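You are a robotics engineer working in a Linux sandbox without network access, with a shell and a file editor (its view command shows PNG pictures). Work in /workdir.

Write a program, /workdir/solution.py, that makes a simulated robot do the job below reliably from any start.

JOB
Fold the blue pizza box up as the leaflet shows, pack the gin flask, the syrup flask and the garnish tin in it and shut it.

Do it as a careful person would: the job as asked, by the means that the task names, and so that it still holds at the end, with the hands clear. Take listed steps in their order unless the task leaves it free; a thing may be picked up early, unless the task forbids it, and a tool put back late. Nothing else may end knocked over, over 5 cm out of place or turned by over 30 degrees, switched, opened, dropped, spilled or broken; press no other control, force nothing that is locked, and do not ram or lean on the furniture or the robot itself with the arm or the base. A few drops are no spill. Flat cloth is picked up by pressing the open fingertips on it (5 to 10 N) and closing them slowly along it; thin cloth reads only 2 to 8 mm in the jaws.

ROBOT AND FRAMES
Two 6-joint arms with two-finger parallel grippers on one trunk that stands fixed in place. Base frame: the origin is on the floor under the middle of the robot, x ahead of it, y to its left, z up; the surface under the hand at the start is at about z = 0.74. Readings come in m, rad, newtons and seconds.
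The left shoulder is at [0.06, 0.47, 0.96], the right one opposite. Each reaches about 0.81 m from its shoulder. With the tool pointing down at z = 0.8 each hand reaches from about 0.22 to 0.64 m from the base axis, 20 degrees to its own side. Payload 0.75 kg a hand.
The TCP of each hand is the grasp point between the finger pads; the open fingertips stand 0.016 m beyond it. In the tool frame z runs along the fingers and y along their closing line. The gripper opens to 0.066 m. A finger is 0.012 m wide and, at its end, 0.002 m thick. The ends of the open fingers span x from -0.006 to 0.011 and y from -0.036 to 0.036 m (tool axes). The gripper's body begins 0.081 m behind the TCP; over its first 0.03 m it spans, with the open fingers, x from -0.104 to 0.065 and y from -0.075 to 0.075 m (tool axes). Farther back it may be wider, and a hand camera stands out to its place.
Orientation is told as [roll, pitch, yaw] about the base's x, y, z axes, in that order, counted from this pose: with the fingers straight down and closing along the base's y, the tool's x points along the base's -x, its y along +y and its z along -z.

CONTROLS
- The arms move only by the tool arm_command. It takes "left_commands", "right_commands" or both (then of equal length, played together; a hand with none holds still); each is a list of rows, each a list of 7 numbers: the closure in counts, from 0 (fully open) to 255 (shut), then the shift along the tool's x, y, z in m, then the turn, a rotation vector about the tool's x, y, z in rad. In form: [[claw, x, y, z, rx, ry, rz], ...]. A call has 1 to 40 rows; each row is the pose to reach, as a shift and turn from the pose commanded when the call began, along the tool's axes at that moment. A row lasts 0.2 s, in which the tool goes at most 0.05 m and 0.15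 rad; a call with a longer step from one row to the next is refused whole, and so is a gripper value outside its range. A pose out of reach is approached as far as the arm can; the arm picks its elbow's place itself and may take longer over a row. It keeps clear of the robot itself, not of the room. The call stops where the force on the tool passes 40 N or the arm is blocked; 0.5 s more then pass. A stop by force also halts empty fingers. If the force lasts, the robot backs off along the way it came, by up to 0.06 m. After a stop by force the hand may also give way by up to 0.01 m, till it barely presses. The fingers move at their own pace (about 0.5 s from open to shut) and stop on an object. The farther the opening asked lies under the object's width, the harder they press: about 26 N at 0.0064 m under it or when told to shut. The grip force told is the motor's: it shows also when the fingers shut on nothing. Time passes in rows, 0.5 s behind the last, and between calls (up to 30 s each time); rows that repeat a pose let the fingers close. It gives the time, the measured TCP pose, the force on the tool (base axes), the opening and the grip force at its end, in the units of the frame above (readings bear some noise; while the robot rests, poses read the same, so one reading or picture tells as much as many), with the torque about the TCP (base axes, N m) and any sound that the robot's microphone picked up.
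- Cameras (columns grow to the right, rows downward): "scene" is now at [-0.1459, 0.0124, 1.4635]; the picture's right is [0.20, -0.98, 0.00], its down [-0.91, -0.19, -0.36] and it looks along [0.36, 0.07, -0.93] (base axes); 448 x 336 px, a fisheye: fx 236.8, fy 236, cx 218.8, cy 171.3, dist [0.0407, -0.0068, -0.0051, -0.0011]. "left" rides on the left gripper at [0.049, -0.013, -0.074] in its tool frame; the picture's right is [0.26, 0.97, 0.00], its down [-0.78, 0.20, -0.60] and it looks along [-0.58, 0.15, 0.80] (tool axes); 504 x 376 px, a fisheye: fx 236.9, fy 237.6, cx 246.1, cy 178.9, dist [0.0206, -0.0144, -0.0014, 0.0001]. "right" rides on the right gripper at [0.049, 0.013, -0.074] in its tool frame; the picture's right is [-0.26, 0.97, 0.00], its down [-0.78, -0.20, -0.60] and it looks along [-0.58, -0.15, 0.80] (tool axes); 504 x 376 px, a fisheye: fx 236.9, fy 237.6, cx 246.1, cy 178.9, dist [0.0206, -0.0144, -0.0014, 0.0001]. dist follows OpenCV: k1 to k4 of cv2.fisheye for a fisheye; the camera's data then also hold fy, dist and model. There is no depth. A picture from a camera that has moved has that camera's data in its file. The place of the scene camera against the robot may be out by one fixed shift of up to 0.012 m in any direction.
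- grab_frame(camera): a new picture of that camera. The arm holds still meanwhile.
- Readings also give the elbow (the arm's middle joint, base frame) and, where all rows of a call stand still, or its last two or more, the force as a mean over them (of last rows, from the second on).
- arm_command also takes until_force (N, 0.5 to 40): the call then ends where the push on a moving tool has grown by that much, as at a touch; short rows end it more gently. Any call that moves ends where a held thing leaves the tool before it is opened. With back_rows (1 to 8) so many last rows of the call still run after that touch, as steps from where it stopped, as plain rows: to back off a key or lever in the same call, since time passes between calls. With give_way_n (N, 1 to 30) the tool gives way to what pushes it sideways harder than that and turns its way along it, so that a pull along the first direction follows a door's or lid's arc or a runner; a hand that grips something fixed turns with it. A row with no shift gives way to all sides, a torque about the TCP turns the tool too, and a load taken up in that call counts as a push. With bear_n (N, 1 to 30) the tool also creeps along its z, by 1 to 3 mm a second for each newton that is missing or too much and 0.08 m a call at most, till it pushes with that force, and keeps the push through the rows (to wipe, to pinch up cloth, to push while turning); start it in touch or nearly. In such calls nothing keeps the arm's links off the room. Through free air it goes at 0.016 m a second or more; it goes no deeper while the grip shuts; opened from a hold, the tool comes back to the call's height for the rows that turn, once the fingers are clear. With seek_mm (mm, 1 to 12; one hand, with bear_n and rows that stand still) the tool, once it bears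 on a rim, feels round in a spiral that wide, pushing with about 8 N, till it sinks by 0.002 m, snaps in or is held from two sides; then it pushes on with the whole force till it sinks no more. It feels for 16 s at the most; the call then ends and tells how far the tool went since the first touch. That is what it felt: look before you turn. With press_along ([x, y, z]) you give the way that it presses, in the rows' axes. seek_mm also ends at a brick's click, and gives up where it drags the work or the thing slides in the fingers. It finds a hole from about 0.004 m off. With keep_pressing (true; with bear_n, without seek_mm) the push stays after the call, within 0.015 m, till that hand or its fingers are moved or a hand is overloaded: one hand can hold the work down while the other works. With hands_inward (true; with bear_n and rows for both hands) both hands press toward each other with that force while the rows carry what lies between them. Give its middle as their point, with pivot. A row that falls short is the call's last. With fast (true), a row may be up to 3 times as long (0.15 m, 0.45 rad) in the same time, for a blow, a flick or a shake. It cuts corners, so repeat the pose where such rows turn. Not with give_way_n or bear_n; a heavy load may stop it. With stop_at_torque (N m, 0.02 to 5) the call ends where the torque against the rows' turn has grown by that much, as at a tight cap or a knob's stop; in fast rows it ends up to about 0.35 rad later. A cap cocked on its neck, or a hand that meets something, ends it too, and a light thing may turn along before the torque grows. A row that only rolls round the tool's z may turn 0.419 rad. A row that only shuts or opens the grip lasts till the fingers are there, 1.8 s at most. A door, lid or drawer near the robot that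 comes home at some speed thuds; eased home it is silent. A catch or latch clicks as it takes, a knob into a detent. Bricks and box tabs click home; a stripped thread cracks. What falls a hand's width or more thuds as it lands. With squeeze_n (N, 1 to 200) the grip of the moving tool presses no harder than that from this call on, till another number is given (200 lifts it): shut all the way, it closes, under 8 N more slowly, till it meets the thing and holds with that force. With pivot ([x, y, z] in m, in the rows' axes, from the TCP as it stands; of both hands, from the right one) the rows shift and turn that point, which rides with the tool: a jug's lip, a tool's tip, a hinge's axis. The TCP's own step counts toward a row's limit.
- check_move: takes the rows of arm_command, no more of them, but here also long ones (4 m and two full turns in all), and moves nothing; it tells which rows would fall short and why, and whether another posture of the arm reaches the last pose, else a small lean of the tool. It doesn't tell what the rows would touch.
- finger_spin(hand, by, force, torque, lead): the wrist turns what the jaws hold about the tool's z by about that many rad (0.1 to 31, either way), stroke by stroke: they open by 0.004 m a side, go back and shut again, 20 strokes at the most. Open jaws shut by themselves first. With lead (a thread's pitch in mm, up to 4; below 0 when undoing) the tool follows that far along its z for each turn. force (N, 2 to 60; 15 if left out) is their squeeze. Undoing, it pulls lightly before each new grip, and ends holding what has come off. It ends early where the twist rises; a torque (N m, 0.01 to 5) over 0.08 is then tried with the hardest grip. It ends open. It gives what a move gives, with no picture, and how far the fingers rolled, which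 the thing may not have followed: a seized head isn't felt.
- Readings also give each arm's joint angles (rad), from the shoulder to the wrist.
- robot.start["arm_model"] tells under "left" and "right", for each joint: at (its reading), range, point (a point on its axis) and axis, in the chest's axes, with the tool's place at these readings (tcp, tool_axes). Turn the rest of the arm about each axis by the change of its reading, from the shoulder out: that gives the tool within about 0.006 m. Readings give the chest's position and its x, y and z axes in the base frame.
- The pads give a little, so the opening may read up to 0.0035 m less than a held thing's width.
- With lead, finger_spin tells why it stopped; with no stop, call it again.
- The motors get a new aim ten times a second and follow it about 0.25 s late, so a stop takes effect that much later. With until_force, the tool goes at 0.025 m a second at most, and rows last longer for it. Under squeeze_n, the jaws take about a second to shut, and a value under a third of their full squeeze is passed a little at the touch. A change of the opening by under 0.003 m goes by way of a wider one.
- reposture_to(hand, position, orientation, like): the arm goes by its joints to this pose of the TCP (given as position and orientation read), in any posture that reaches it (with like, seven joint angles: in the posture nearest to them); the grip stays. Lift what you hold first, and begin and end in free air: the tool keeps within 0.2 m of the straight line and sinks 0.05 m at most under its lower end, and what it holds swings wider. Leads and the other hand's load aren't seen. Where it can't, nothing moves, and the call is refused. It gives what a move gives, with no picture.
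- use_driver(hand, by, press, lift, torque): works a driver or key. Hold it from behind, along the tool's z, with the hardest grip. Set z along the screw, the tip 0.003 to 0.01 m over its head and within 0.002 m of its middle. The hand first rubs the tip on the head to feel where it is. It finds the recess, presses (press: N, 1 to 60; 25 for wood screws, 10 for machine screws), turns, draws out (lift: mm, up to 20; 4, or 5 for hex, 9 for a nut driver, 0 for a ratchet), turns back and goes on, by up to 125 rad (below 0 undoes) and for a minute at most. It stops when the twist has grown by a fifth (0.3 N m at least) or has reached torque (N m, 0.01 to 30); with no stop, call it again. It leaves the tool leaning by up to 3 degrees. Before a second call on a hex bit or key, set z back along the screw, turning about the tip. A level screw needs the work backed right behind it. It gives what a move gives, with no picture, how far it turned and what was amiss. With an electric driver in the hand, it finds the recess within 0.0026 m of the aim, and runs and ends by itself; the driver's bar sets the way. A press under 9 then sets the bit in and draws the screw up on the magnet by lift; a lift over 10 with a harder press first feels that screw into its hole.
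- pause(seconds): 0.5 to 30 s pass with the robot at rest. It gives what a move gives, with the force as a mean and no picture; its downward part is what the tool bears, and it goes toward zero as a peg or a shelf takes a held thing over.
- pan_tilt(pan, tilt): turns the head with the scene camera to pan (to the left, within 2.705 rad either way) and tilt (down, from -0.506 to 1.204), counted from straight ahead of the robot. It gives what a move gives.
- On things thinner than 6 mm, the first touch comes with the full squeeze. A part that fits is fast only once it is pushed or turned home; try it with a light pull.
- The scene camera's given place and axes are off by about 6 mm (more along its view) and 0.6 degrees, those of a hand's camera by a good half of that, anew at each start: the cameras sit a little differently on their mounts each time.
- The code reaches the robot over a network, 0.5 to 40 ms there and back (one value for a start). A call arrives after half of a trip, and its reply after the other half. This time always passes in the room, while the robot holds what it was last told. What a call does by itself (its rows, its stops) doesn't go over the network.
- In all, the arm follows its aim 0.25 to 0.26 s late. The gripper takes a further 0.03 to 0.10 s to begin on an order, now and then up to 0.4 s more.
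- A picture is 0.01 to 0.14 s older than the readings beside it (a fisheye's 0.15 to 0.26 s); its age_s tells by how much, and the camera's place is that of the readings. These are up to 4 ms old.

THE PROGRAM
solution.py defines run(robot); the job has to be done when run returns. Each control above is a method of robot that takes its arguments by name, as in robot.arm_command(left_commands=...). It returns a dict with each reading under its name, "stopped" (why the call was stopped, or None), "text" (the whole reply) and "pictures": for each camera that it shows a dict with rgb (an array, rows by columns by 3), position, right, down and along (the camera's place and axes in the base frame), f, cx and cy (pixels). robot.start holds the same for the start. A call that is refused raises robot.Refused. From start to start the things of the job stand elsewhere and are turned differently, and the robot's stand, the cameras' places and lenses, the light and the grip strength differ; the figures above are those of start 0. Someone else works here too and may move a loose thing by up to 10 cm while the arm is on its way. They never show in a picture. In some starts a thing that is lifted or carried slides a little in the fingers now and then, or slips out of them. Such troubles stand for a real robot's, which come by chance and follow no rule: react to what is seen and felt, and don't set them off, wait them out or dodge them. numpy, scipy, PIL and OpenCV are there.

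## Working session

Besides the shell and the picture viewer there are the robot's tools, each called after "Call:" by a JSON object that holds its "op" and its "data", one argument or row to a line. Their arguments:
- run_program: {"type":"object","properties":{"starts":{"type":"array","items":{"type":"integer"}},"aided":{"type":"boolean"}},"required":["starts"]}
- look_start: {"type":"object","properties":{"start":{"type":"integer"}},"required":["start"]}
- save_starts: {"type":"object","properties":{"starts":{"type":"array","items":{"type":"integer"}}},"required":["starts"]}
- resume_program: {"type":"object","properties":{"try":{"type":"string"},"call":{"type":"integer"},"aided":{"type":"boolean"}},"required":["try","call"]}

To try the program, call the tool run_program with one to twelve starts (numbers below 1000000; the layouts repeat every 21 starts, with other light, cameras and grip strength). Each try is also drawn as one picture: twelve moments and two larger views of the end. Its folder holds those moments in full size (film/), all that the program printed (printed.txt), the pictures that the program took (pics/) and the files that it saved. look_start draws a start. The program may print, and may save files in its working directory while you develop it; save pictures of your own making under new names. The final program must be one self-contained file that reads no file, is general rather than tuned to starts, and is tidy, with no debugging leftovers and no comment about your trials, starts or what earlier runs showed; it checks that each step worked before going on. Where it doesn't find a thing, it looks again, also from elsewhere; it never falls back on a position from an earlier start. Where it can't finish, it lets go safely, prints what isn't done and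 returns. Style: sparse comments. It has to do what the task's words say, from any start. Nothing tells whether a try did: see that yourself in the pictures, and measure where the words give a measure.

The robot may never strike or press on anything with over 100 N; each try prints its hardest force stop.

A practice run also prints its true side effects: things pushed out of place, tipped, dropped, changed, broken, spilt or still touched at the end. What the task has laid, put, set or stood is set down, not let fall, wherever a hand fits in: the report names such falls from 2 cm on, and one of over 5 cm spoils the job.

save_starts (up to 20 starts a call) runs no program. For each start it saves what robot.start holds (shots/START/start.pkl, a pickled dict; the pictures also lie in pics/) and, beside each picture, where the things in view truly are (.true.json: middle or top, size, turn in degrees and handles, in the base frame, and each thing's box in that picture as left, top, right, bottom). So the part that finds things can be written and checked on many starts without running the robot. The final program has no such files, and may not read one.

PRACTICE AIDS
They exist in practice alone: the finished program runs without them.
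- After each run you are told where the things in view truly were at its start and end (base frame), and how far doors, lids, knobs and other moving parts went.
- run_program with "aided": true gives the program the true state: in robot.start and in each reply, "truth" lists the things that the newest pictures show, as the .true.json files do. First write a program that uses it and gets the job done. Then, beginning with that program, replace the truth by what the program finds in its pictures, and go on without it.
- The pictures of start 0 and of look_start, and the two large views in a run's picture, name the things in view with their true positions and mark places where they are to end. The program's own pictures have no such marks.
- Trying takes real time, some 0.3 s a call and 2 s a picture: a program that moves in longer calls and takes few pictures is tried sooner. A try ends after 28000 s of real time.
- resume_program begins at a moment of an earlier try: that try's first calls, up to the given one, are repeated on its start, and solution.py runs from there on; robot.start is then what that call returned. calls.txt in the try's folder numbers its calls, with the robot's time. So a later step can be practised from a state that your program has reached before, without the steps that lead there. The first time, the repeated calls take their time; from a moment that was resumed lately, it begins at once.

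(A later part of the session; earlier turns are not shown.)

```bash
cd /workdir && cat e.py
```

```text
cos, sin = (lambda t: math.cos(D(t))), (lambda t: math.sin(D(t)))
def press(g, a, x, y, R, force=20, opening=OPEN):
    B = g.trueB; a.spot = np.array([0.0035, 0, 0.016])
    L = lambda z: B @ hand([x, y, z], R)
    a.go(L(25), opening=opening); a.settle(L(12)); a.move(L(1), step=0.004)
    a.move(L(1), push=(0, 0, -force)); a.rest(); g.tell('press', a)
def rise(a, dz=0.03, **kw):
    a.move(pose([0, 0, dz]) @ a.want, step=0.01, **kw)
def park(g, a):
    s = SIDE[a.h]
    rise(a, 0.03); a.go(pose([0.33, -0.08 - 0.26 * s, 0.9], aim(90 + 90 * -s, 0, -20)), clear=0.09, opening=OPEN)
def drag(g, x, y):
    a = g.right
    for k in range(3):
        M = pose([x, y, TABLE] - g.trueB[:3, 3])
        if np.linalg.norm(M[:3, 3]) < 0.015: break
        press(g, a, 0, 0, aim(0), 8)
        a.move(M @ a.want, push=(0, 0, -8), step=0.006, turn=0.03); g.tell('dragged', a)
        rise(a)
def shift(g, x, y, yaw, tilt=False):
    a, l = g.right, g.left; a.spot = np.array([0.0035, 0, 0.016])
    if g.left.want[1, 3] < 0.1: park(g, g.left)
    goal = pose([x, y, TABLE], Rz(D(yaw)))
    B = g.trueB; H = lambda z: B @ hand([94, -50, z], aim(0))
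    a.go(H(70), opening=0.04, clear=0.07); B = locate(g, a)
    a.move(H(24), step=0.01); a.jaws(0, 3); g.tell('pinched', a)
    M = goal @ np.linalg.inv(g.trueB)
    a.move(H(27), M @ H(27), M @ H(24), step=0.008, turn=0.04); g.tell('moved', a)
    if tilt:
        B = M @ B
        press(g, l, -106, 20, aim(180, 0, -22), opening=0.004)
        arc = lambda t: B @ pose([-0.0915 + 0.183 * cos(t), 0, 0.183 * sin(t)], Ry(-D(t / 2))) @ hand([2.5, -50, 24], aim(0))
        a.move(*[arc(t) for t in range(6, 46, 6)], step=0.012); g.tell('tilted', a)
        g.pause(6); g.tell('held', a)
        a.move(*[arc(t) for t in (36, 30, 24, 18)], step=0.012)
        rise(l, 0.05); park(g, l)
        a.move(*[arc(t) for t in (12, 6, 0)], step=0.012); g.tell('lowered', a)
    a.jaws(0.03, 2); rise(a, 0.05); g.tell('shifted')
def leaning(g, h, x, y, lean):
    v = apply(np.linalg.inv(g.trueB), shoulder(h))[:2] - np.array([x, y]) / 1000
    return aim(math.degrees(math.atan2(v[1], v[0])) + 72, 0, -lean)
def scoop(g, a, E, R, path):
    # E: frame on the hinge, x outward; R: the flap's width; path: angle, lean, depth under the edge, push, lift
    a.spot = np.array([0.0035, 0.03, 0.016])
    def H(t, lean, out=0, dz=0, y=30):
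        return B @ E @ hand([R * cos(t) + out, 0, R * sin(t) + dz + 3 * sin(lean)], aim(0, -lean), y)
    F = lambda h, v: (B @ E)[:3, :3] @ [-h, 0, v]
    felt = lambda: 2 * g.last[a.h + '_grasp_force']
    for attempt in range(4):
        B = g.trueB
        a.go(H(0, 2, 6, 30), opening=0.06, clear=0.03 if attempt else 0.1)
        a.settle(H(0, 2, 5, 12))
        B = locate(g, a)
        a.move(H(0, 2, 5, -2), step=0.004, push=F(0, -4))
        dz = apply(np.linalg.inv(B) @ a.read(), a.spot)[2]; B = B @ pose([0, 0, dz])
        more = 2
        for k in range(2):
            a.move(H(0, 2 + 2 * k, -1, -1), step=0.003, push=F(11, -5)); g.tell('touch dz %.1f' % (dz * 1000), a)
            a.move(H(0, 20, -1, -1), turn=0.04, push=F(11, -6)); g.tell('roll', a)
            a.move(H(0, 20, 3, -1), H(0, 4 + 3 * k, 4, -1), step=0.003, turn=0.05, push=F(-2, -4)); g.tell('off', a)
        a.move(H(0, 7, -1, -1), step=0.003, push=F(12, -5)); g.tell('load', a)
        for t, lean, deep, push, lift in path:
            a.move(H(t, lean, -1, -deep), push=F(push + more, lift), step=0.003, turn=0.05); g.tell('%d +%.0f' % (t, more), a)
            if felt() < 0.15 * push: break
            if push > 9: more = np.clip(more + 0.8 * (push - felt()), -3, 8)
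            else: more /= 2
        else:
            return B, H, F
        rise(a, 0.01)
    raise Failed('slipped')
def side(g, s):
    a, l = g.right, g.left
    a.go(g.trueB @ hand([110 * s, -80, 80], aim(90 - 90 * s)))
    press(g, l, -45, 0, leaning(g, 'left', -45, 0, 35)) if s > 0 else press(g, l, 10, 15, aim(198, 0, -33))
    E = pose([0.0915 * s, -0.02, 0], Rz(D(90 - 90 * s)))
    if s > 0: B, H, F = scoop(g, a, E, 51.3, [(2, 12, 0, 10, 0), (6, 18, 0, 10, 1), (12, 20, 0, 10, 2), (20, 20, 0, 10, 1), (32, 18, 1, 9, 0), (45, 12, 3, 7, 0)])
    else:
        a.spot = np.array([0.0035, 0.03, 0.016]); t0 = math.degrees(g.true['side', s]); B = g.trueB
        H = lambda t, lean, out=0, dz=0: B @ E @ hand([51.3 * cos(t) + out, 0, 51.3 * sin(t) + dz], aim(0, -lean), 30)
        F = lambda h, v: (B @ E)[:3, :3] @ [-h, 0, v]
        a.go(H(t0, 5, 8, 20), opening=0.06); B = locate(g, a)
        a.move(H(t0, 5, 8, -12), H(t0, 8, -1, -12), push=[F(0, 0), F(3, 0)], step=0.005); g.tell('touch', a)
        a.move(*[H(t, 8, -1, -10) for t in np.linspace(t0, 50, 4)[1:]], push=F(3, 1), step=0.004); g.tell(50, a)
    a.move(H(60, 8, -1, -4 if s > 0 else -10), H(75, 4, 0, -10), push=[F(7, 0), F(5, 0)], step=0.004); g.tell(75, a)
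    r = lambda t: 36 + max(0, t - 100) / 9
    arc = lambda t: B @ E @ hand([r(t) * cos(t) + 1.5 * sin(t), -25 * s, r(t) * sin(t) + 1.5 - 1.5 * cos(t)], aim(0, 0, 0 if s > 0 else 12), 14)
    a.move(arc(90), opening=0.028, push=F(5, 0), step=0.005); a.spot[1] = 0.014
    U = np.linspace(90, 155, 7)[1:]
    a.move(*[arc(u) for u in U], push=[F(5 * sin(u), 5 * cos(u)) for u in U], step=0.006)
    def reached():
        x, _, z = apply(np.linalg.inv(B @ E) @ a.read(), a.spot) * 1000
        return math.degrees(math.atan2(z - 1.5, x) + math.asin(1.5 / math.hypot(x, z - 1.5)))
    u = 155
    for k in range(8):
        g.tell('over %.0f %.0f' % (u, reached()), a)
        if reached() > 154.5: break
        u += min(6, 157.5 - reached()); a.move(arc(u), push=F(5 * sin(u), 5 * cos(u)), step=0.002, hold=3)
    a.force = a.force / 2; a.rest()
    g.pause(12); g.tell('held %.0f' % reached(), a)
    a.move(*[pose([0, 0, -0.003 * (u < 125)]) @ arc(u) for u in np.linspace(150, 80, 6)[1:]], step=0.008); g.tell('back', a)
    rise(a, 0.04); locate(g, a); g.tell('rest')
    park(g, l)
def ears(g):
    a, l = g.right, g.left
    press(g, l, 0, 180, aim(180, 0, -30), 8)
    a.spot = np.array([0.0035, 0, 0.016])
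    for s, e in ((1, 1), (-1, 1), (1, -1), (-1, -1)):
        B = g.trueB
        def P(t, z=34):
            return B @ pose([0.0915 * s, 0.0932 * e, 0], Rz(D(t * s * e))) @ hand([0, 30 * e, z], aim(0 if s * e > 0 else 180, 0, -14 * min(1, max(0, 1 - t / 70)) * (s > 0 < e)))
        a.go(P(-22, 68), opening=0.05, clear=0.068)
        B = locate(g, a)
        a.move(P(-22), step=0.01); a.move(P(-15), opening=0, hold=3); g.tell('pinched', a)
        a.move(*[P(t) for t in np.linspace(0, 146, 11)], turn=0.09); g.tell('ear', a)
        g.pause(10)
        a.move(*[P(t) for t in np.linspace(146, 90, 5)], turn=0.12); a.jaws(0.02, 2); a.move(P(90, 68), step=0.012); g.tell('rest')
    rise(l)
def crack(g):
    a, l = g.right, g.left; a.spot = np.array([0.0035, 0, 0.016])
    B = g.trueB; H = lambda z, t=0: B @ pose([0, 0.0965, 0], Rx(-D(t))) @ pose([0, -0.0965, 0]) @ hand([92, -60, z], Rx(D(t * 0.7)) @ aim(0))
    a.go(H(70), opening=0.04, clear=0.07); B = locate(g, a)
    a.move(H(26), step=0.01); a.jaws(0, 3); g.tell('pinched', a)
    press(g, l, 0, 111, aim(180, 0, -25), opening=0.004)
    a.move(*[H(26, t) for t in range(6, 40, 6)], step=0.012); g.tell('tilted', a)
    g.pause(6); g.tell('held', a)
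    a.move(*[H(26, t) for t in (30, 24, 18)], step=0.012)
    rise(l, 0.07)
    a.move(*[H(26, t) for t in (12, 6, 0)], step=0.012); g.tell('lowered', a)
    a.jaws(0.03, 2); rise(a, 0.05); park(g, l); g.tell('cracked')
def front(g):
    a, r = g.left, g.right
    press(g, r, -10, -20, aim(0, 0, -33))
    E = pose([-0.015, 0.0965, 0], Rz(D(90)))
    a.spot = np.array([0.0035, 0.03, 0.016]); t0 = math.degrees(g.true['front']); B = g.trueB
    H = lambda t, lean, out=0, dz=0, y=30: B @ E @ hand([105.5 * cos(t) + out, 0, 105.5 * sin(t) + dz], aim(0, -lean), y)
    F = lambda h, v: (B @ E)[:3, :3] @ [-h, 0, v]
    a.go(H(t0, 20, 12, 20), opening=0.06); B = locate(g, a)
    a.move(H(t0, 20, 16, -16), H(t0, 24, -6, -16), step=0.008); g.tell('touch', a)
    a.move(*[H(t, 32 - t / 2.5, -6, -16) for t in np.linspace(t0, 50, 5)[1:]], push=F(1, 1), step=0.006); g.tell(50, a)
    a.move(H(60, 8, -3, -16), H(72, 8, 0, -16), H(85, 8, 1, -16, 22), H(95, 8, 1, -16, 14), opening=[0.06, 0.06, 0.044, 0.028], push=F(3, 0), step=0.006); g.tell(92, a)
    g.pause(8)
    a.move(*[H(t, 8, 2, -14, 14) for t in (80, 65, 50, 40)], step=0.012); a.move(H(40, 8, 10, 35, 14)); g.tell('rest')
def roll(g):
    r = g.right; rise(g.left, 0.02); r.move(pose([0, 0.03, 0]) @ r.want, push=(0, 0, -8), step=0.006); r.move(r.want, push=(0, 0, -20)); r.rest(); g.tell('dragged')
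    g.trueB = g.trueB if g.tb else pose([0, 0.028, 0]) @ g.trueB
    a = g.left; a.spot = np.array([0.0035, -0.036, 0.016]); B = g.trueB
    E = pose([-0.02, 0, 0], Rz(D(90)))
    def H(f, t, i, lean, out=0, up=0):
        P = panel_frames({'front': D(f), 'top': D(t), 'inner': D(i)})['inner']
        way = D(max(f + t + i, 122 - lean))
        y, z = apply(P, [0, 0.202, 0])[1:] * 1000 - 28 * np.array([math.cos(way), math.sin(way)])
        return B @ E @ hand([y + out, 0, z + up], aim(0, -lean, 10), -36)
    F = lambda f, way: B[:3, :3] @ [0, -f * sin(way), f * cos(way)]
    f0 = math.degrees(g.true['front'])
    if f0 < 30: raise Failed('low')
    a.move(H(f0, 0, 0, 20, 12, 50), opening=OPEN); B = locate(g, a)
    a.move(H(f0, 0, 0, 20, 12), H(f0, 0, 0, 20), step=0.008); g.tell('at', a)
    a.move(*[H(f, 0, 0, 20) for f in np.linspace(f0, 92, 5)[1:]], push=F(2, 90), step=0.008); g.tell('up', a)
    for T in ((12, 25, 40), (55, 70, 90)):
        a.move(*[H(92, t, 0, 20) for t in T], push=[F(8, 90 + t) for t in T], step=0.005); g.tell('top', a)
    def G(y, z, lean):
        w = (98 - y) / cos(lean)
        return B @ E @ hand([y - 3, 0, z], aim(0, -lean, 10), -w / 2), w / 1000
    tip = lambda: apply(np.linalg.inv(B) @ a.read(), a.spot)[2] * 1000
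    for y, z, lean in ((60, 46, 20), (63, 34, 14), (67, 22, 7), (71, 14, 0)):
        T, w = G(y, z, lean); a.spot[1] = -w / 2
        a.move(T, opening=w, push=(0, 0, -11), step=0.003); g.tell('down %d' % z, a)
    for k in range(5):
        if tip() < 9.5: break
        z -= min(4, tip() - 7.5); a.move(G(y, z, 0)[0], push=(0, 0, -11), step=0.001, hold=1); g.tell('more', a)
    z = tip()
    for y in (77, 83, 89):
        T, w = G(y, z, 0); a.spot[1] = -w / 2
        a.move(T, opening=w - 0.005 - 0.004 * (y > 85), push=(0, 0, -5), step=0.003, hold=2); g.tell('in %d' % y, a)
    a.move(G(y, z - 3, 0)[0], push=(0, 0, -15), hold=1); g.tell('pushed', a)
    a.move(G(y, z - 3, -8)[0], push=(0, 0, -15), turn=0.04); g.tell('seat', a)
    g.pause(3)
    a.move(G(91, 8, 0)[0], opening=0.03, hold=1); g.tell('open', a); a.jaws(OPEN, 2); rise(a, 0.09); g.tell('done', a); locate(g, a)
def hold(g, goal=None):
    l = g.left; l.spot = np.array([0.0035, 0, 0.016]); B = g.trueB
    H = lambda z: B @ hand([0, 93, z], aim(90, 0, 10))
    l.go(H(75), opening=0.045, clear=0.075); B = locate(g, l)
    l.move(H(20), step=0.012); l.jaws(0, 4); g.tell('hold', l)
    if goal is not None:
        M = goal @ np.linalg.inv(g.trueB); B = M @ B
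        l.move(H(20), step=0.008, turn=0.04); g.tell('moved', l)
    return B, H
def back(g):
    a, l = g.right, g.left
    park(g, a)
    B, H = hold(g, pose([LID[0], LID[1], TABLE], Rz(D(LID[2]))))
    tilt = lambda t: B @ pose([0, 0.098, 0], Rx(-D(t))) @ pose([0, -0.098, 0]) @ np.linalg.inv(B) @ H(20)
    Bt = g.trueB
    a.spot = np.array([0.0035, -0.033, 0.016])
    def arc(t, r=196):
        z, y = np.array([0, cos(t - 14), -sin(t - 14)]), np.array([0, sin(t - 14), cos(t - 14)])
        return Bt @ hand([0, -96.5 - r * cos(t), r * sin(t)], np.c_[np.cross(y, z), y, z], -33)
    a.go(pose([0, -0.11, 0.02]) @ arc(25), opening=OPEN, clear=0.14)
    l.move(tilt(9), tilt(18), turn=0.05); g.frame('scene'); g.tell('tilted', l)
    a.move(arc(25), step=0.015); g.tell('under', a)
    l.move(tilt(8), tilt(-4), turn=0.05); l.move(tilt(-4), push=(0, 0, -4)); l.rest(); g.tell('flat', l)
    for T in ((32, 40), (50, 60, 70), (80, 90), (97,)):
        a.move(*[arc(t) for t in T], step=0.015); g.tell(T[-1], a)
    g.pause(8)
    a.move(*[arc(t) for t in (85, 70, 55, 38)], arc(38, 310), step=0.025); g.frame('scene'); g.tell('rest', a)
def wing(g, s):
    a = g.right; a.spot = np.array([0.0035, 0, 0.016])
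    B = g.trueB; ang = {k: g.true[k] for k in ('back', 'lid')}
    z, y = np.array([-s * sin(12), cos(12), 0]), np.array([0, 0, 1])
    def P(t, slack=0, out=0):
        return B @ panel_frames({**ang, ('wing', s): D(t)})['wing', s] @ hand(np.array([112 * s, -313, 1.5]) + (20 - out) * z, np.c_[np.cross(y, z), y, z] @ Rz(-s * D(slack)))
    a.go(P(0, 0, 60), opening=0.05, clear=0.2); a.settle(P(0, 0, 35)); a.move(P(0), step=0.012); a.jaws(0.009, 3); g.tell('forked', a)
    for T in ((0, 10, 20, 30), (45, 60, 75, 90, 105)):
        a.move(*[P(t, 21) for t in T], turn=0.08); g.tell(T[-1], a)
    g.pause(6)
    a.move(P(90, 21), P(75, 21), P(60, 5), turn=0.12); a.jaws(0.03, 2); a.move(P(60, 0, 60), step=0.015); g.tell('rest', a)
def flap(g):
    a = g.right; a.spot = np.array([0.0035, 0, 0.016])
    B = g.trueB; b0, l0 = g.true['back'], g.true['lid']
    def P(t, out=0):
        return B @ panel_frames({'back': b0 - (b0 - D(16)) * t / 144, 'lid': l0, 'flap': D(t)})['flap'] @ hand([0, -352 - out, 1.5], np.array([[-1, 0, 0], [0, 0, 1], [0, 1, 0]]))
    a.go(P(0, 50), opening=OPEN, clear=0.2); a.settle(P(0, 35)); a.move(P(0), step=0.012); a.jaws(0, 4); g.tell('pinched', a)
    for T in ((10, 20, 30), (45, 60, 75, 90, 105), (120, 132, 144)):
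        a.move(*[P(t) for t in T], turn=0.08); g.tell(T[-1], a)
    g.pause(10)
    a.move(*[P(t) for t in (130, 115, 100, 88)], turn=0.12); a.jaws(0.03, 2); a.move(pose([0, 0, 0.09]) @ P(88, 20), step=0.015); g.tell('rest', a)
def frame_of(y, z):
    y = np.array(y, float) / np.linalg.norm(y); z = np.array(z, float); z = z - y * (z @ y); z /= np.linalg.norm(z)
    return np.c_[np.cross(y, z), y, z]
def shut(g):
    a, l = g.right, g.left; B = g.trueB; a.spot = np.array([0.0035, 0.033, 0.016])
    def lid(t):
        bend = min(8, max(0, t - 36) / 7)
        return panel_frames({'back': D(min(91, t - bend)), 'lid': D(max(bend, t - 91))})['lid']
    def P(t, x=113, off=0, deep=27):
        F = lid(t); e = np.interp(t, (36, 90, 120, 180), (5, 15, 32, 58))
        R = frame_of(F[:3, :3] @ [-math.sqrt(66 ** 2 - deep ** 2), 0, -deep], [0, cos(e), -sin(e)])
        return B @ hand(apply(F, np.array([x - 60, -267.6, -off - 1]) / 1000) * 1000, R, 33)
    def L(t, x=-84):
        return B @ hand(apply(lid(t), np.array([x, -285, 26]) / 1000) * 1000, frame_of([0, 0.75, -0.66], [0.45, -0.6, -0.68]))
    t0 = math.degrees(g.true['back'] + g.true['lid'])
    a.go(pose([0, -0.12, 0]) @ P(t0, 118, 15), opening=OPEN, clear=0.24); a.move(P(t0, 118, 15), step=0.015); g.tell('under', a)
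    for T in ((t0 + 5, 55, 70, 85), (100, 110, 118)):
        a.move(*[P(t, 118) for t in T], step=0.015); g.tell(T[-1], a)
    l.jaws(0.03, 2); rise(l, 0.07); l.spot = np.array([0.0035, 0, 0.016]); g.tell('free')
    l.go(pose([0, 0.04, 0]) @ L(118, -135), clear=0.12, opening=0.002); l.settle(L(118, -120)); g.tell('beside', l)
    together(a, [P(118, 105), P(118, 84)], l, [L(118, -105), L(118)], 0.005); g.tell('squeezed', l)
    for T in ((124, 130), (137, 144), (150, 156)):
        together(a, [P(t, 84) for t in T], l, [L(t) for t in T], 0.008); g.tell(T[-1], l)
    together(a, [P(156, 108)], l, [L(156, -120)], 0.008); g.tell('let go', a)
    def K(t, f, out=0):
        F = panel_frames({'back': D(91), 'lid': D(t - 91), 'flap': D(f)})['flap']
        return B @ pose([0, out / 1000, 0]) @ hand(apply(F, [-0.025, -0.351, -0.001]) * 1000, frame_of([1, 0, 0], [0, -cos(30), -sin(30)]) @ Rz(FL))
    l.move(pose([0, 0.07, 0.01]) @ l.want); l.go(K(158, 85, 25), clear=0.1); l.settle(K(158, 85, 15)); g.tell('front', l)
    together(a, [P(158, 108)], l, [K(158, 106)], 0.005); g.tell('flap', l)
    together(a, [P(t, 108) for t in (164, 170)], l, [K(164, 104), K(170, 100)], 0.005); g.tell('flap in', l)
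    l.move(pose([0, 0.04, 0.03]) @ l.want, step=0.01); g.tell('away', l)
    a.move(P(175, 112), P(180, 112), push=(0, 0, -12), step=0.005); g.tell('pressed', a)
    g.pause(8); rise(a, 0.06); g.tell('shut'); g.pause(10); g.tell('later')
FL = 0
LID, WS = (0.37, -0.06, 0), (1, 1, 1)
STAGES = [('drag', lambda g: drag(g, 0.36, -0.14)), ('far', lambda g: side(g, 1)), ('shift', lambda g: shift(g, 0.415, -0.115, -8, True)), ('near', lambda g: side(g, -1)), ('shift2', lambda g: shift(g, 0.36, -0.125, 0)), ('ears', ears),
          ('crack', crack), ('raise', front), ('roll', roll), ('back', back), ('wing1', lambda g: wing(g, 1)), ('wing2', lambda g: wing(g, -1)), ('flap', flap), ('shut', shut), ('end', None)]
```

```bash
cd /workdir && cat model.py cam.py mk.py dry.py o.sh ov.py sheet.py crop.py
```

```text
from scipy.optimize import least_squares


def pose(p, R=np.eye(3)):
    T = np.eye(4)
    T[:3, :3], T[:3, 3] = R, p
    return T


def apply(T, P):
    return np.asarray(P, float) @ T[:3, :3].T + T[:3, 3]


def mirrored(half):
    return half + [(-x, y) for x, y in half[::-1]]


def make_panels():
    """Panel name -> (parent, hinge point, outward way, outline) of the flat blank, in mm."""
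    out = {'base': (None, (0, 0), (0, 1), mirrored([(91.5, -96.5), (91.5, 96.5)]))}
    out['front'] = ('base', (0, 96.5), (0, 1), mirrored([(92.3, 96.5), (92.3, 147.6)]))
    out['top'] = ('front', (0, 147.6), (0, 1), mirrored([(90, 147.6), (90, 154.3)]))
    out['inner'] = ('top', (0, 154.3), (0, 1), mirrored([(88.3, 154.3), (86.3, 202), (70, 202), (67, 205), (34, 205), (31, 202)]))
    out['back'] = ('base', (0, -96.5), (0, -1), mirrored([(91, -147.6), (91, -96.5)]))
    out['lid'] = ('back', (0, -147.6), (0, -1), mirrored([(86.8, -330.8), (86.8, -147.6)]))
    out['flap'] = ('lid', (0, -330.8), (0, -1), mirrored([(69.4, -372), (81.4, -330.8)]))
    wing = [(86.8, -323), (128.7, -305.7), (128.7, -199.5), (119.8, -182), (112.7, -171), (105, -162), (97, -156.5), (86.8, -153)]
    for s in (1, -1):
        flip = lambda pts: [(s * x, y) for x, y in pts][::s]
        out['side', s] = ('base', (91.5 * s, 0), (s, 0), flip([(91.5, -93.2), (142.8, -93.2), (142.8, 93.2), (91.5, 93.2)]))
        out['wing', s] = ('lid', (86.8 * s, 0), (s, 0), flip(wing))
        for e, top, end in ((1, 141.2, 151.7), (-1, 140.3, 151.0)):
            ear = [(95, 93.2), (top, 93.2), (top, 131.3), (top - 9.7, end), (95, end)]
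            out['ear', s, e] = (('side', s), (0, 93.2 * e), (0, e), flip([(x, e * y) for x, y in ear][::e]))
    return out


PANELS = make_panels()
CARD = 0.003


def panel_frames(angles):
    F = {}
    for name, (parent, at, way, _) in PANELS.items():
        if parent is None:
            F[name] = np.eye(4)
            continue
        R = expR(np.array([way[1], -way[0], 0.0]) * angles.get(name, 0.0))
        o = np.array([at[0] / 1000, at[1] / 1000, CARD / 2])
        F[name] = F[parent] @ pose(o - R @ o, R)
    return F


def make_rims():
    rims = {}
    for name, (_, _, _, pts) in PANELS.items():
        pts = np.array(pts, float) / 1000
        P, T, ring = [], [], []
        for a, b in zip(pts, np.roll(pts, -1, 0)):
            length = np.linalg.norm(b - a)
            n = max(1, int(length / 0.004))
            ring += [a + (b - a) * k / n for k in range(0, n, 3)]
            P += [a + (b - a) * k / n for k in range(1, n)]
            T += [(b - a) / length] * (n - 1)
        rims[name] = [np.c_[v, np.zeros(len(v))] for v in (P, T, ring)]
    return rims


RIMS = make_rims()
UP = np.array([0, 0, CARD])


def box_mask(cam, B, F):
    mask = np.zeros(cam.rgb.shape[:2], np.uint8)
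    for name, (_, _, ring) in RIMS.items():
        for k in (0, 0.5, 1):
            uv = cam.project(apply(B @ F[name], ring + UP * k))
            cv2.fillPoly(mask, [np.round(uv * 8).astype(np.int32)], 1, shift=3)
    return mask


def colour_maps(rgb):
    f = cv2.GaussianBlur(rgb.astype(np.float32), (0, 0), 0.7)
    tint, top = f[..., 2] - f[..., 0], f.max(2)
    blue = (tint > 0.22 * top) & (tint > 9)
    other = (tint < 0.05 * top) & (top > 70) | (tint < -6)
    return tint, blue.astype(np.float32), other.astype(np.float32)


def outline_points(cam, B, F):
    """Rim points on the box's outline in the picture: panel, local point, pixel, outward normal."""
    mask = box_mask(cam, B, F).astype(np.float32)
    out = []
    for name, (P, T, _) in RIMS.items():
        M = B @ F[name]
        lo, hi = cam.project(apply(M, P)), cam.project(apply(M, P + UP))
        t = cam.project(apply(M, P + T * 1e-4)) - lo
        n = np.c_[-t[:, 1], t[:, 0]] / (np.linalg.norm(t, axis=1)[:, None] + 1e-12)
        upper = (cam.p - M[:3, 3]) @ M[:3, 2] > CARD / 2
        seen = (apply(M, P) - cam.p) @ cam.R[:, 2] > 0.42 * np.linalg.norm(apply(M, P) - cam.p, axis=1)
        for nn in (n, -n):
            rim = np.where((((hi - lo) * nn).sum(1) > 0)[:, None], hi, lo)
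            m = sample(mask, rim[:, None] + nn[:, None] * np.array([-1.5, 2.5, 5.0])[None, :, None])
            ok = seen & (m[:, 0] > 0.5) & (m[:, 1:].max(1) < 0.1)
            if ok.any():
                out.append((name, (P + UP * upper)[ok], (hi if upper else lo)[ok], nn[ok]))
    return out


def find_edges(maps, uv, n, reach):
    s = np.arange(-reach - 5, reach + 5.01, 0.5)
    U = uv[:, None] + n[:, None] * s[None, :, None]
    V, In, Out = (sample(m, U) for m in maps)
    score = np.minimum(In[:, 3:-15], In[:, 5:-13]) * np.minimum(Out[:, 18:], Out[:, 15:-3]) * (V[:, 7:-11] - V[:, 11:-7])
    i = np.argmax(score * np.exp(-(s[9:-9] / reach) ** 2 / 2), 1)
    k = np.arange(len(i))
    prof = V[k[:, None], i[:, None] + np.arange(3, 16)]
    hi, lo = prof[:, :2].mean(1), prof[:, -2:].mean(1)
    d = s[i + 3] - 0.25 + 0.5 * np.clip((prof - lo[:, None]) / (hi - lo + 1e-6)[:, None], 0, 1).sum(1)
    return uv + n * d[:, None], score[k, i] > 8


def fit_box(cam, B, angles, free=None, spread=(0.015,) * 3 + (0.06,) * 3, about=None, reaches=(30, 20, 12, 8, 5, 4, 3)):
    """Fits the box's pose and the fold angles named in free (name -> spread) to its outline."""
    free = free or {}
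    maps = colour_maps(cam.rgb)
    o = B[:3, 3] if about is None else about
    scale = np.r_[spread, list(free.values())]

    def state(x):
        x = x * scale
        R = expR(x[3:6])
        return pose(o + x[:3] - R @ o, R) @ B, {**angles, **{k: angles.get(k, 0.0) + v for k, v in zip(free, x[6:])}}

    x, good, J = np.zeros(len(scale)), 0, np.eye(len(scale))
    for reach in reaches:
        Bx, ax = state(x)
        obs = []
        for name, P, uv, n in outline_points(cam, Bx, panel_frames(ax)):
            U, ok = find_edges(maps, uv, n, reach)
            if ok.any():
                obs.append((name, P[ok], U[ok], n[ok]))
        if not obs:
            break
        U, n = (np.vstack([o_[k] for o_ in obs]) for k in (2, 3))

        def gaps(x):
            Bx, ax = state(x)
            F = panel_frames(ax)
            return ((cam.project(np.vstack([apply(Bx @ F[name], P) for name, P, _, _ in obs])) - U) * n).sum(1)

        for _ in range(3):
            r = gaps(x)
            w = 1 / np.sqrt(1 + (r / max(0.7, reach / 5)) ** 2) / max(2.0, reach / 2)
            J = np.vstack([np.array([(gaps(x + 1e-3 * e) - r) * 1e3 * w for e in np.eye(len(x))]).T, np.eye(len(x))])
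            x = x - np.linalg.lstsq(J, np.r_[r * w, x], rcond=None)[0]
        good = int((np.abs(gaps(x)) < 1.2).sum())
    sure = np.sqrt(np.diag(np.linalg.inv(J.T @ J))) * scale
    return (*state(x), good, dict(zip(free, sure[6:])))


MOUNT = np.array([[-0.2559, -0.7757, -0.5769], [0.9667, -0.2054, -0.1527], [0.0, -0.5967, 0.8024]])


def mount_guess(h):
    s = SIDE[h]
    return pose([0.0486, 0.0129 * s, -0.074], MOUNT * [[s, 1, 1], [1, s, s], [s, 1, 1]])


def fit_mount(h, pics):
    """Places the hand's camera in the tool frame so that the open fingertips lie where it sees them."""
    M = mount_guess(h)
    cam = Cam(pics[0])
    cam.p, cam.R = M[:3, 3].copy(), M[:3, :3]
    g = cv2.GaussianBlur(np.max([np.asarray(p['rgb']).max(2) for p in pics], 0).astype(np.float32), (0, 0), 0.6)
    a, b = np.array(TIP[0]), np.array(TIP[1])
    lines = [(a + TIP[2], a), (a, b), (b, b + TIP[3])]
    P = np.array([u + (v - u) * k for u, v in lines for k in np.linspace(0.12, 0.88, 10)])
    T = np.repeat([v - u for u, v in lines], 10, 0)
    P, T = np.r_[P, P * [1, -1, 1]] / 1000, np.r_[T, T * [1, -1, 1]] * 1e-5
    t = cam.project(P + T) - cam.project(P)
    n = np.c_[-t[:, 1], t[:, 0]] / np.linalg.norm(t, axis=1)[:, None] * np.repeat([1, -1], 30)[:, None]
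    grid = np.stack(np.meshgrid(*[np.arange(-10, 10.1, 1.0)] * 2, np.arange(-12, 12.1, 1.5)), -1).reshape(-1, 3) / 1000
    uv = cam.project(P[None] - grid[:, None])
    dark, light = sample(g, uv - 2.5 * n), sample(g, uv + 2.5 * n)
    x = grid[np.clip((light - dark) / (dark + 15), -1, 1.5).mean(1).argmax()]
    s, k = np.arange(-6, 6.01, 0.5), np.arange(len(P))
    uv = cam.project(P - x)
    V = sample(g, uv[:, None] + n[:, None] * s[None, :, None])
    i = np.argmax(V[:, 8:-4] - V[:, 4:-8], 1)
    prof = V[k[:, None], i[:, None] + np.arange(13)]
    lo, hi = prof[:, :2].mean(1), prof[:, -2:].mean(1)
    U = uv + n * (s[i] - 0.25 + 0.5 * np.clip((hi[:, None] - prof) / (hi - lo + 1e-6)[:, None], 0, 1).sum(1))[:, None]
    ok = hi - lo > 25
    fit = least_squares(lambda x: np.r_[((cam.project(P - x) - U) * n).sum(1)[ok], x / 0.01], x, loss='cauchy', f_scale=0.6, x_scale=0.001)
    M[:3, 3] += fit.x
    return M, int((np.abs(fit.fun[:-3]) < 1).sum())


TIP = [(8.6, 33, 16), (-1.6, 33, 16), (1.95, 8.9, -14.0), (-3.2, 0.0, -16.0)]
import cv2


class Cam:
    """A fisheye picture with its pose: R's columns are right, down, along."""

    def __init__(self, d):
        self.rgb = np.asarray(d['rgb'])
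        self.p = np.array(d['position'], float)
        u, _, vt = np.linalg.svd(np.array([d['right'], d['down'], d['along']], float).T)
        self.R = u @ vt
        self.f = np.array([d['f'], d.get('fy', d['f'])], float)
        self.c = np.array([d['cx'], d['cy']], float)
        self.k = np.array(d.get('dist', [0, 0, 0, 0]), float)

    def bend(self, t):
        s, k = t * t, self.k
        return t * (1 + s * (k[0] + s * (k[1] + s * (k[2] + s * k[3]))))

    def pixel(self, X):
        r = np.maximum(np.hypot(X[..., 0], X[..., 1]), 1e-9)
        t = np.minimum(np.arctan2(r, X[..., 2]), 1.35)
        return X[..., :2] * (self.bend(t) / r)[..., None] * self.f + self.c

    def project(self, P):
        return self.pixel((np.asarray(P, float) - self.p) @ self.R)

    def ray(self, uv):
        m = (np.asarray(uv, float) - self.c) / self.f
        r = np.maximum(np.linalg.norm(m, axis=-1), 1e-9)
        t = r.copy()
        for _ in range(6):
            t = np.minimum(t + r - self.bend(t), 1.4)
        return np.concatenate([m * (np.sin(t) / r)[..., None], np.cos(t)[..., None]], -1)

    def on_plane(self, uv, z):
        d = self.ray(uv) @ self.R.T
        return self.p + d * ((z - self.p[2]) / np.minimum(d[..., 2], -1e-3))[..., None]


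def sample(img, uv):
    m = uv.astype(np.float32)
    return cv2.remap(img, m[..., 0], m[..., 1], cv2.INTER_LINEAR, borderMode=cv2.BORDER_CONSTANT)
# usage: mk.py [UNTIL] [RUN FROM]
import sys,base64,pickle,os
a=sys.argv[1:]; until=a[0] if a else ''; st='';fr=''
if len(a)>1:
    import glob
    d=glob.glob(f'runs/{a[1]}*')[0]; b=open(f'{d}/cp_{a[2]}.pkl','rb').read(); st=base64.b64encode(b).decode(); fr=a[2]; print('resume',d,'call',pickle.loads(b)['calls'])
open('solution.py','w').write(''.join(open(f).read() for f in ('kin.py','cam.py','model.py','arm.py','dev.py','e.py')+(('x.py',) if os.environ.get('X') else ()))+f'\nSTATE, FROM, UNTIL = {st!r}, {fr!r}, {until!r}\n')
# usage: dry.py x y yaw stage... : reach check without the robot
import sys,pickle,traceback
src=''.join(open(f).read() for f in ('kin.py','cam.py','model.py','arm.py','dev.py','e.py'))+"\nSTATE=FROM=UNTIL=''\n"
exec(src)
print=builtins.print
class Mock:
    def __init__(s):
        s.start=pickle.load(open('shots/12/start.pkl','rb')); s.start.pop('truth',None); s.r=dict(s.start); s.T={h:pose(s.r[h+'_position'],rpy2R(s.r[h+'_orientation'])) for h in SIDE}; s.r['text']=''; s.r['stopped']=None
    def arm_command(s,**kw):
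        for h in SIDE:
            if h+'_commands' in kw:
                a=getattr(g,h); T=pose(*fk(h,a.q)); s.r[h+'_position']=T[:3,3]; s.r[h+'_orientation']=Rot.from_matrix(T[:3,:3]@R0).as_euler('xyz'); s.r[h+'_opening']=OPEN*(1-a.grip/255)
                W=T[:3,3]-T[:3,2]*L3; far[h]=max(far[h],np.linalg.norm(W-shoulder(h))); qs[h].append(a.q)
                s.r['t']+=.2*len(kw[h+'_commands'])+.5
        return dict(s.r)
    def pause(s,seconds): return dict(s.r)
def locate(g,a,*r,**k): return g.trueB
g=Rig(Mock()); x,y,w=map(float,sys.argv[1:4]); g.trueB=pose([x,y,TABLE],Rz(D(w))); g.tb=0; g.tell=g.frame=lambda *a:0
g.true={k:0. for k in PANELS}; g.true['side',1]=g.true['side',-1]=D(83)
g.true['back']=D(36)
import os
exec(os.environ.get('SET',''))
g.true['front']=D(48 if 'roll' in sys.argv else 16)
np.set_printoptions(precision=2)
if 'roll' in sys.argv: press(g,g.right,-10,-20,aim(0,0,-33)) if (far:={h:0 for h in SIDE}) and (qs:={h:[] for h in SIDE}) else 0
for n,f in STAGES:
    if n in sys.argv[4:]:
        far={h:0 for h in SIDE}; qs={h:[] for h in SIDE}
        try: f(g); print(n,'ok',end=' ')
        except Failed as e: print(n,e,[l.lineno for l in traceback.extract_tb(e.__traceback__)],[src.split('\n')[l.lineno-1].strip()[:80] for l in traceback.extract_tb(e.__traceback__) if l.filename=='<string>'][1:3])
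        for h in SIDE:
            if qs[h]: print('\n  ',h,'%.3f'%far[h],np.min(qs[h],0),np.max(qs[h],0),end='')
        print()
d=$(ls -d runs/*|tail -1); echo $d; sed -n "/-- ${1:-}/,\$p" $d/out.txt | grep -v "^  fit" | sed 's/F \[[^]]*\]//; s/, 0.74[0-9]//; s/  */ /g' | cut -c1-170
# usage: ov.py run call... : overlays of the model fit on hand pictures taken at these calls
import sys,glob
exec(''.join(open(f).read() for f in ('kin.py','cam.py','model.py')))
import pickle
np.set_printoptions(suppress=True, linewidth=200, precision=1)
L=pickle.load(open(glob.glob(f'runs/{sys.argv[1]}*/log.pkl')[0],'rb')); ims=[]
for n in map(int,sys.argv[2:]):
    e=[e for e in L if e['call']==n and e['r'].get('pictures')][-1]; h=list(e['r']['pictures'])[0]; M=e['mount'][h]
    l=e['last']; T=pose(l[h+'_position'],rpy2R(l[h+'_orientation'])); c=Cam(e['r']['pictures'][h]); C=T@M; c.p,c.R=C[:3,3],C[:3,:3]
    B,ang,good,_=fit_box(c,e['trueB'],e['true'],spread=(0.008, 0.008, 0.002, 0.03, 0.03, 0.03),about=T[:3,3]); F=panel_frames(ang); maps=colour_maps(c.rgb)
    K=2 if len(sys.argv)<4 else 1.4; im=cv2.resize(c.rgb[...,::-1],None,fx=K,fy=K,interpolation=cv2.INTER_CUBIC)
    for name,P,uv,nn in outline_points(c,B,F):
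        U,ok=find_edges(maps,uv,nn,3)
        for u,o in zip(uv,ok): cv2.circle(im,tuple(np.round((u+.5)*K-.5).astype(int)),1,(0,255,0) if o else (0,0,255),-1)
    w=l[h+'_opening']/2; Tb=np.linalg.inv(B)@T; Tt=np.linalg.inv(e['trueB'])@T; tips=[[0.0035,-w,0.016],[0.0035,w,0.016]]
    print(n,good,'tips',apply(Tb,tips).ravel()*1000,'read',apply(Tt,tips).ravel()*1000); ims.append(im)
while len(ims)>1 and len(ims)%2: ims.append(ims[0]*0)
cv2.imwrite('v/a.png',ims[0] if len(ims)==1 else np.vstack([np.hstack(ims[i:i+2]) for i in range(0,len(ims),2)]))
import sys,cv2,numpy as np,os
# usage: sheet.py out cols scale rot files...
out,cols,sc,rot=sys.argv[1],int(sys.argv[2]),float(sys.argv[3]),int(sys.argv[4])
ims=[]
for f in sys.argv[5:]:
    im=cv2.imread(f)
    if rot and 'scene' not in f and 'film' not in f: im=cv2.rotate(im,cv2.ROTATE_180)
    im=cv2.resize(im,None,fx=sc,fy=sc,interpolation=cv2.INTER_CUBIC if sc>1 else cv2.INTER_AREA)
    cv2.putText(im,os.path.basename(f)[:-4],(3,14),0,0.5,(0,255,255),1)
    ims.append(im)
H=max(i.shape[0] for i in ims);W=max(i.shape[1] for i in ims)
ims=[cv2.copyMakeBorder(i,0,H-i.shape[0],0,W-i.shape[1],0) for i in ims]
while len(ims)%cols: ims.append(np.zeros_like(ims[0]))
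cv2.imwrite(out,np.vstack([np.hstack(ims[i:i+cols]) for i in range(0,len(ims),cols)]))
# usage: crop.py run cam finger(+-1) half scale cols idx... : zoom on a fingertip
import sys,pickle
exec(''.join(open(f).read() for f in ('kin.py','cam.py','model.py')))
L=pickle.load(open(f'runs/{sys.argv[1]}/log.pkl','rb')); h=sys.argv[2]; s=int(sys.argv[3]); half=int(sys.argv[4]); K=int(sys.argv[5]); cols=int(sys.argv[6])
M=mount_guess(h); ims=[]
idx=list(map(int,sys.argv[7:])) or [i for i,e in enumerate(L) if i and h in e['r'].get('pictures',{})]
for i in idx:
    e=L[i]; c=Cam(e['r']['pictures'][h]); c.p,c.R=M[:3,3],M[:3,:3]
    u,v=np.round(c.project([0.0035,s*e['last'][h+'_opening']/2,0.016])).astype(int)
    im=np.pad(c.rgb[...,::-1],((half,half),(half,half),(0,0)))[v:v+2*half,u:u+2*half]
    im=(255*(im/255.)**.7).astype(np.uint8)
    im=cv2.resize(im,None,fx=K,fy=K,interpolation=cv2.INTER_CUBIC); cv2.putText(im,str(i),(3,16),0,.6,(0,255,255),2); ims.append(im)
while len(ims)%cols: ims.append(ims[0]*0)
cv2.imwrite('v/a.png',np.vstack([np.hstack(ims[i:i+cols]) for i in range(0,len(ims),cols)]))
```

View /workdir/start0/pics/000_scene.png

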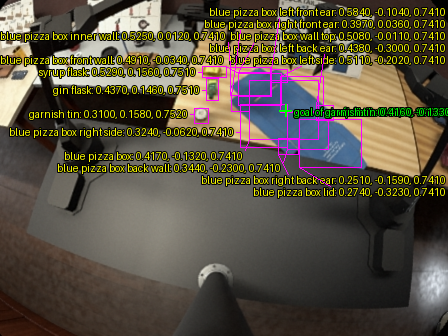

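```bash
cd /workdir && python3 dry.py 0.37 -0.06 0 back wing1 wing2 flap shut; ls runs | tail -8; ls runs/058*; cat runs/058*/out.txt | cut -c1-200 | tail -50
```

```text
back ok 
   left 0.531 [ 0.92  0.66  1.2  -0.21  0.5   0.88] [1.02 0.85 1.63 0.09 1.07 1.12]
   right 0.506 [-0.52 -0.08  1.36 -0.    0.91 -1.22] [0.9  0.59 2.28 1.3  1.64 1.53]
wing1 ok 
   right 0.486 [-0.13  0.31  1.48  0.77  0.99 -2.69] [ 0.06  0.65  1.96  0.92  1.55 -0.5 ]
wing2 ok 
   right 0.249 [-0.41 -0.33  2.49  0.9   0.84 -1.26] [ 0.08 -0.02  2.79  1.45  1.15  1.57]
flap ok 
   right 0.448 [-0.33  0.05  1.68 -0.74  1.   -0.81] [0.78 0.81 2.2  0.99 1.71 1.12]
shut the hands cannot reach the lid [29, 818, 492] ["raise Failed('the hands cannot reach the lid')"]

   left 0.537 [ 1.02  0.28  1.16 -1.61  0.22  1.09] [ 1.35  0.85  1.94 -0.2   1.21  2.91]
   right 0.533 [-0.34  0.71  1.19  1.    1.28 -2.87] [ 0.54  0.89  1.67  1.25  1.78 -1.54]
051_start12
052_start12
053_start12
054_start12
055_start12
056_start12
057_start12
058_start12
calls.txt
cp_back.pkl
cp_flaps.pkl
cp_pack.pkl
cp_wing1.pkl
film
film.png
log.pkl
out.txt
pics
printed.txt
solution.py
-- back call 231 t 463
  fit 236 49 corr [ 1.7 -5.  -0.1] [-1.2 -0.6  1.7]
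#238 hold tip [ 5.3 84.9 29.2] op 8 f 33.0 F [-7 14  3] inner=101 top=80 back=-0.4 box=(0.359, -0.108, 0.742, 3.0, 0)
#239 moved tip [ 6.2 85.3 29.7] op 8 f 33.0 F [  9 -18  -4] lid=-0.3 box=(0.367, -0.062, 0.743, 0.0, 1)
#242 tilted tip [ 4.2 90.2 31. ] op 8 f 33.5 F [  9 -12  -4] back=-1.2 lid=-1.2 box=(0.37, -0.059, 0.774, 0.0, 19)
#243 under tip [  -0.6 -274.8   92.3] op 66 f 0.2 F [ 6 -3  3] back=-2.4 box=(0.371, -0.059, 0.775, 0.0, 19)
#246 flat tip [ 7.3 85.5 30.1] op 8 f 33.0 F [0 0 2] inner=99 top=82 s-=91 lid=12 box=(0.368, -0.064, 0.744, 0.0, 1)
#247 40 tip [   7.4 -244.7  137.7] op 66 f 0.4 F [ 7 -2 -9] s+=90 e+-=86 lid=13 box=(0.367, -0.064, 0.744, -1.0, 1)
#248 70 tip [   9.7 -165.9  198.2] op 66 f 1.1 F [-10  -8  -2] top=81 e+-=88 lid=12 box=(0.366, -0.063, 0.742, -1.0, 0)
#249 90 tip [ 11.8 -98.6 211.7] op 66 f 0.3 F [-11 -12  -5] back=81 lid=11 box=(0.366, -0.063, 0.742, -2.0, 0)
#250 97 tip [ 11.3 -73.4 209.6] op 66 f 0.7 F [-12 -14  -4] back=88
#253 rest tip [   6.6 -341.2  201.6] op 66 f 0.1 F [-3  3 -9] back=36 e+-=86 e--=88 lid=-0.6 box=(0.366, -0.063, 0.742, -1.0, 0)
-- flaps call 253 t 506
#256 pinched tip [ 109.5 -265.3   92.9] op 2 f 33.0 F [ 6 -2  3] e+-=87 lid=-6 w+=2.4 box=(0.366, -0.063, 0.741, -1.0, 0)
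#257 30 tip [ 122.1 -260.1  103.8] op 2 f 33.1 F [19 -1 -6] lid=-7 w+=30 box=(0.366, -0.063, 0.742, -1.0, 0)
#258 105 tip [ 106.7 -230.8  144.7] op 2 f 33.1 F [13  1 -4] e+-=86 lid=1.0 w+=103 box=(0.37, -0.063, 0.742, 0.0, 0)
#262 rest tip [ 132.4 -289.6  166.8] op 30 f 0.0 F [-3  1 -8] e--=87 lid=-3.4 w+=60 box=(0.368, -0.062, 0.741, -1.0, 0)
#265 pinched tip [ -97.2 -260.4   85.1] op 2 f 32.8 F [-6 -1  3] e--=88 lid=-5.5 w-=-0.5 box=(0.368, -0.062, 0.742, -1.0, 0)
#266 30 tip [-110.7 -254.7   99.2] op 4 f 32.8 F [ -2  -3 -13] top=82 e+-=87 lid=-12 w-=25 box=(0.368, -0.064, 0.745, -1.0, 2)
#267 105 tip [-119.8 -235.4  130.2] op 2 f 33.3 F [-16  -2   0] inner=98 top=83 e--=89 lid=-47 w-=98 flap=-2.5 box=(0.371, -0.062, 0.751, -1.0, 4)
#271 rest tip [-128.6 -286.4  157.4] op 30 f 0.1 F [ -1   2 -10] inner=100 top=80 e+-=86 e--=87 lid=-26 w-=57 flap=-1.4 box=(0.369, -0.062, 0.744, -1.0, 2)
#274 pinched tip [   3.2 -333.5   41.3] op 0 f 25.3 F [ 0 -1  3] e+-=85 lid=-27 box=(0.369, -0.062, 0.744, -1.0, 1)
#275 30 tip [   4.3 -348.1   60.1] op 0 f 25.3 F [11 -4 -9] 
#276 105 tip [   3.6 -339.8  100.5] op 0 f 25.4 F [-11  -7   1] box=(0.369, -0.062, 0.743, -1.0, 1)
#280 rest tip [   1.5 -374.9  135.4] op 30 f 0.0 F [-2  2 -9] box=(0.368, -0.062, 0.743, -1.0, 1)
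-- pack call 280 t 586
```

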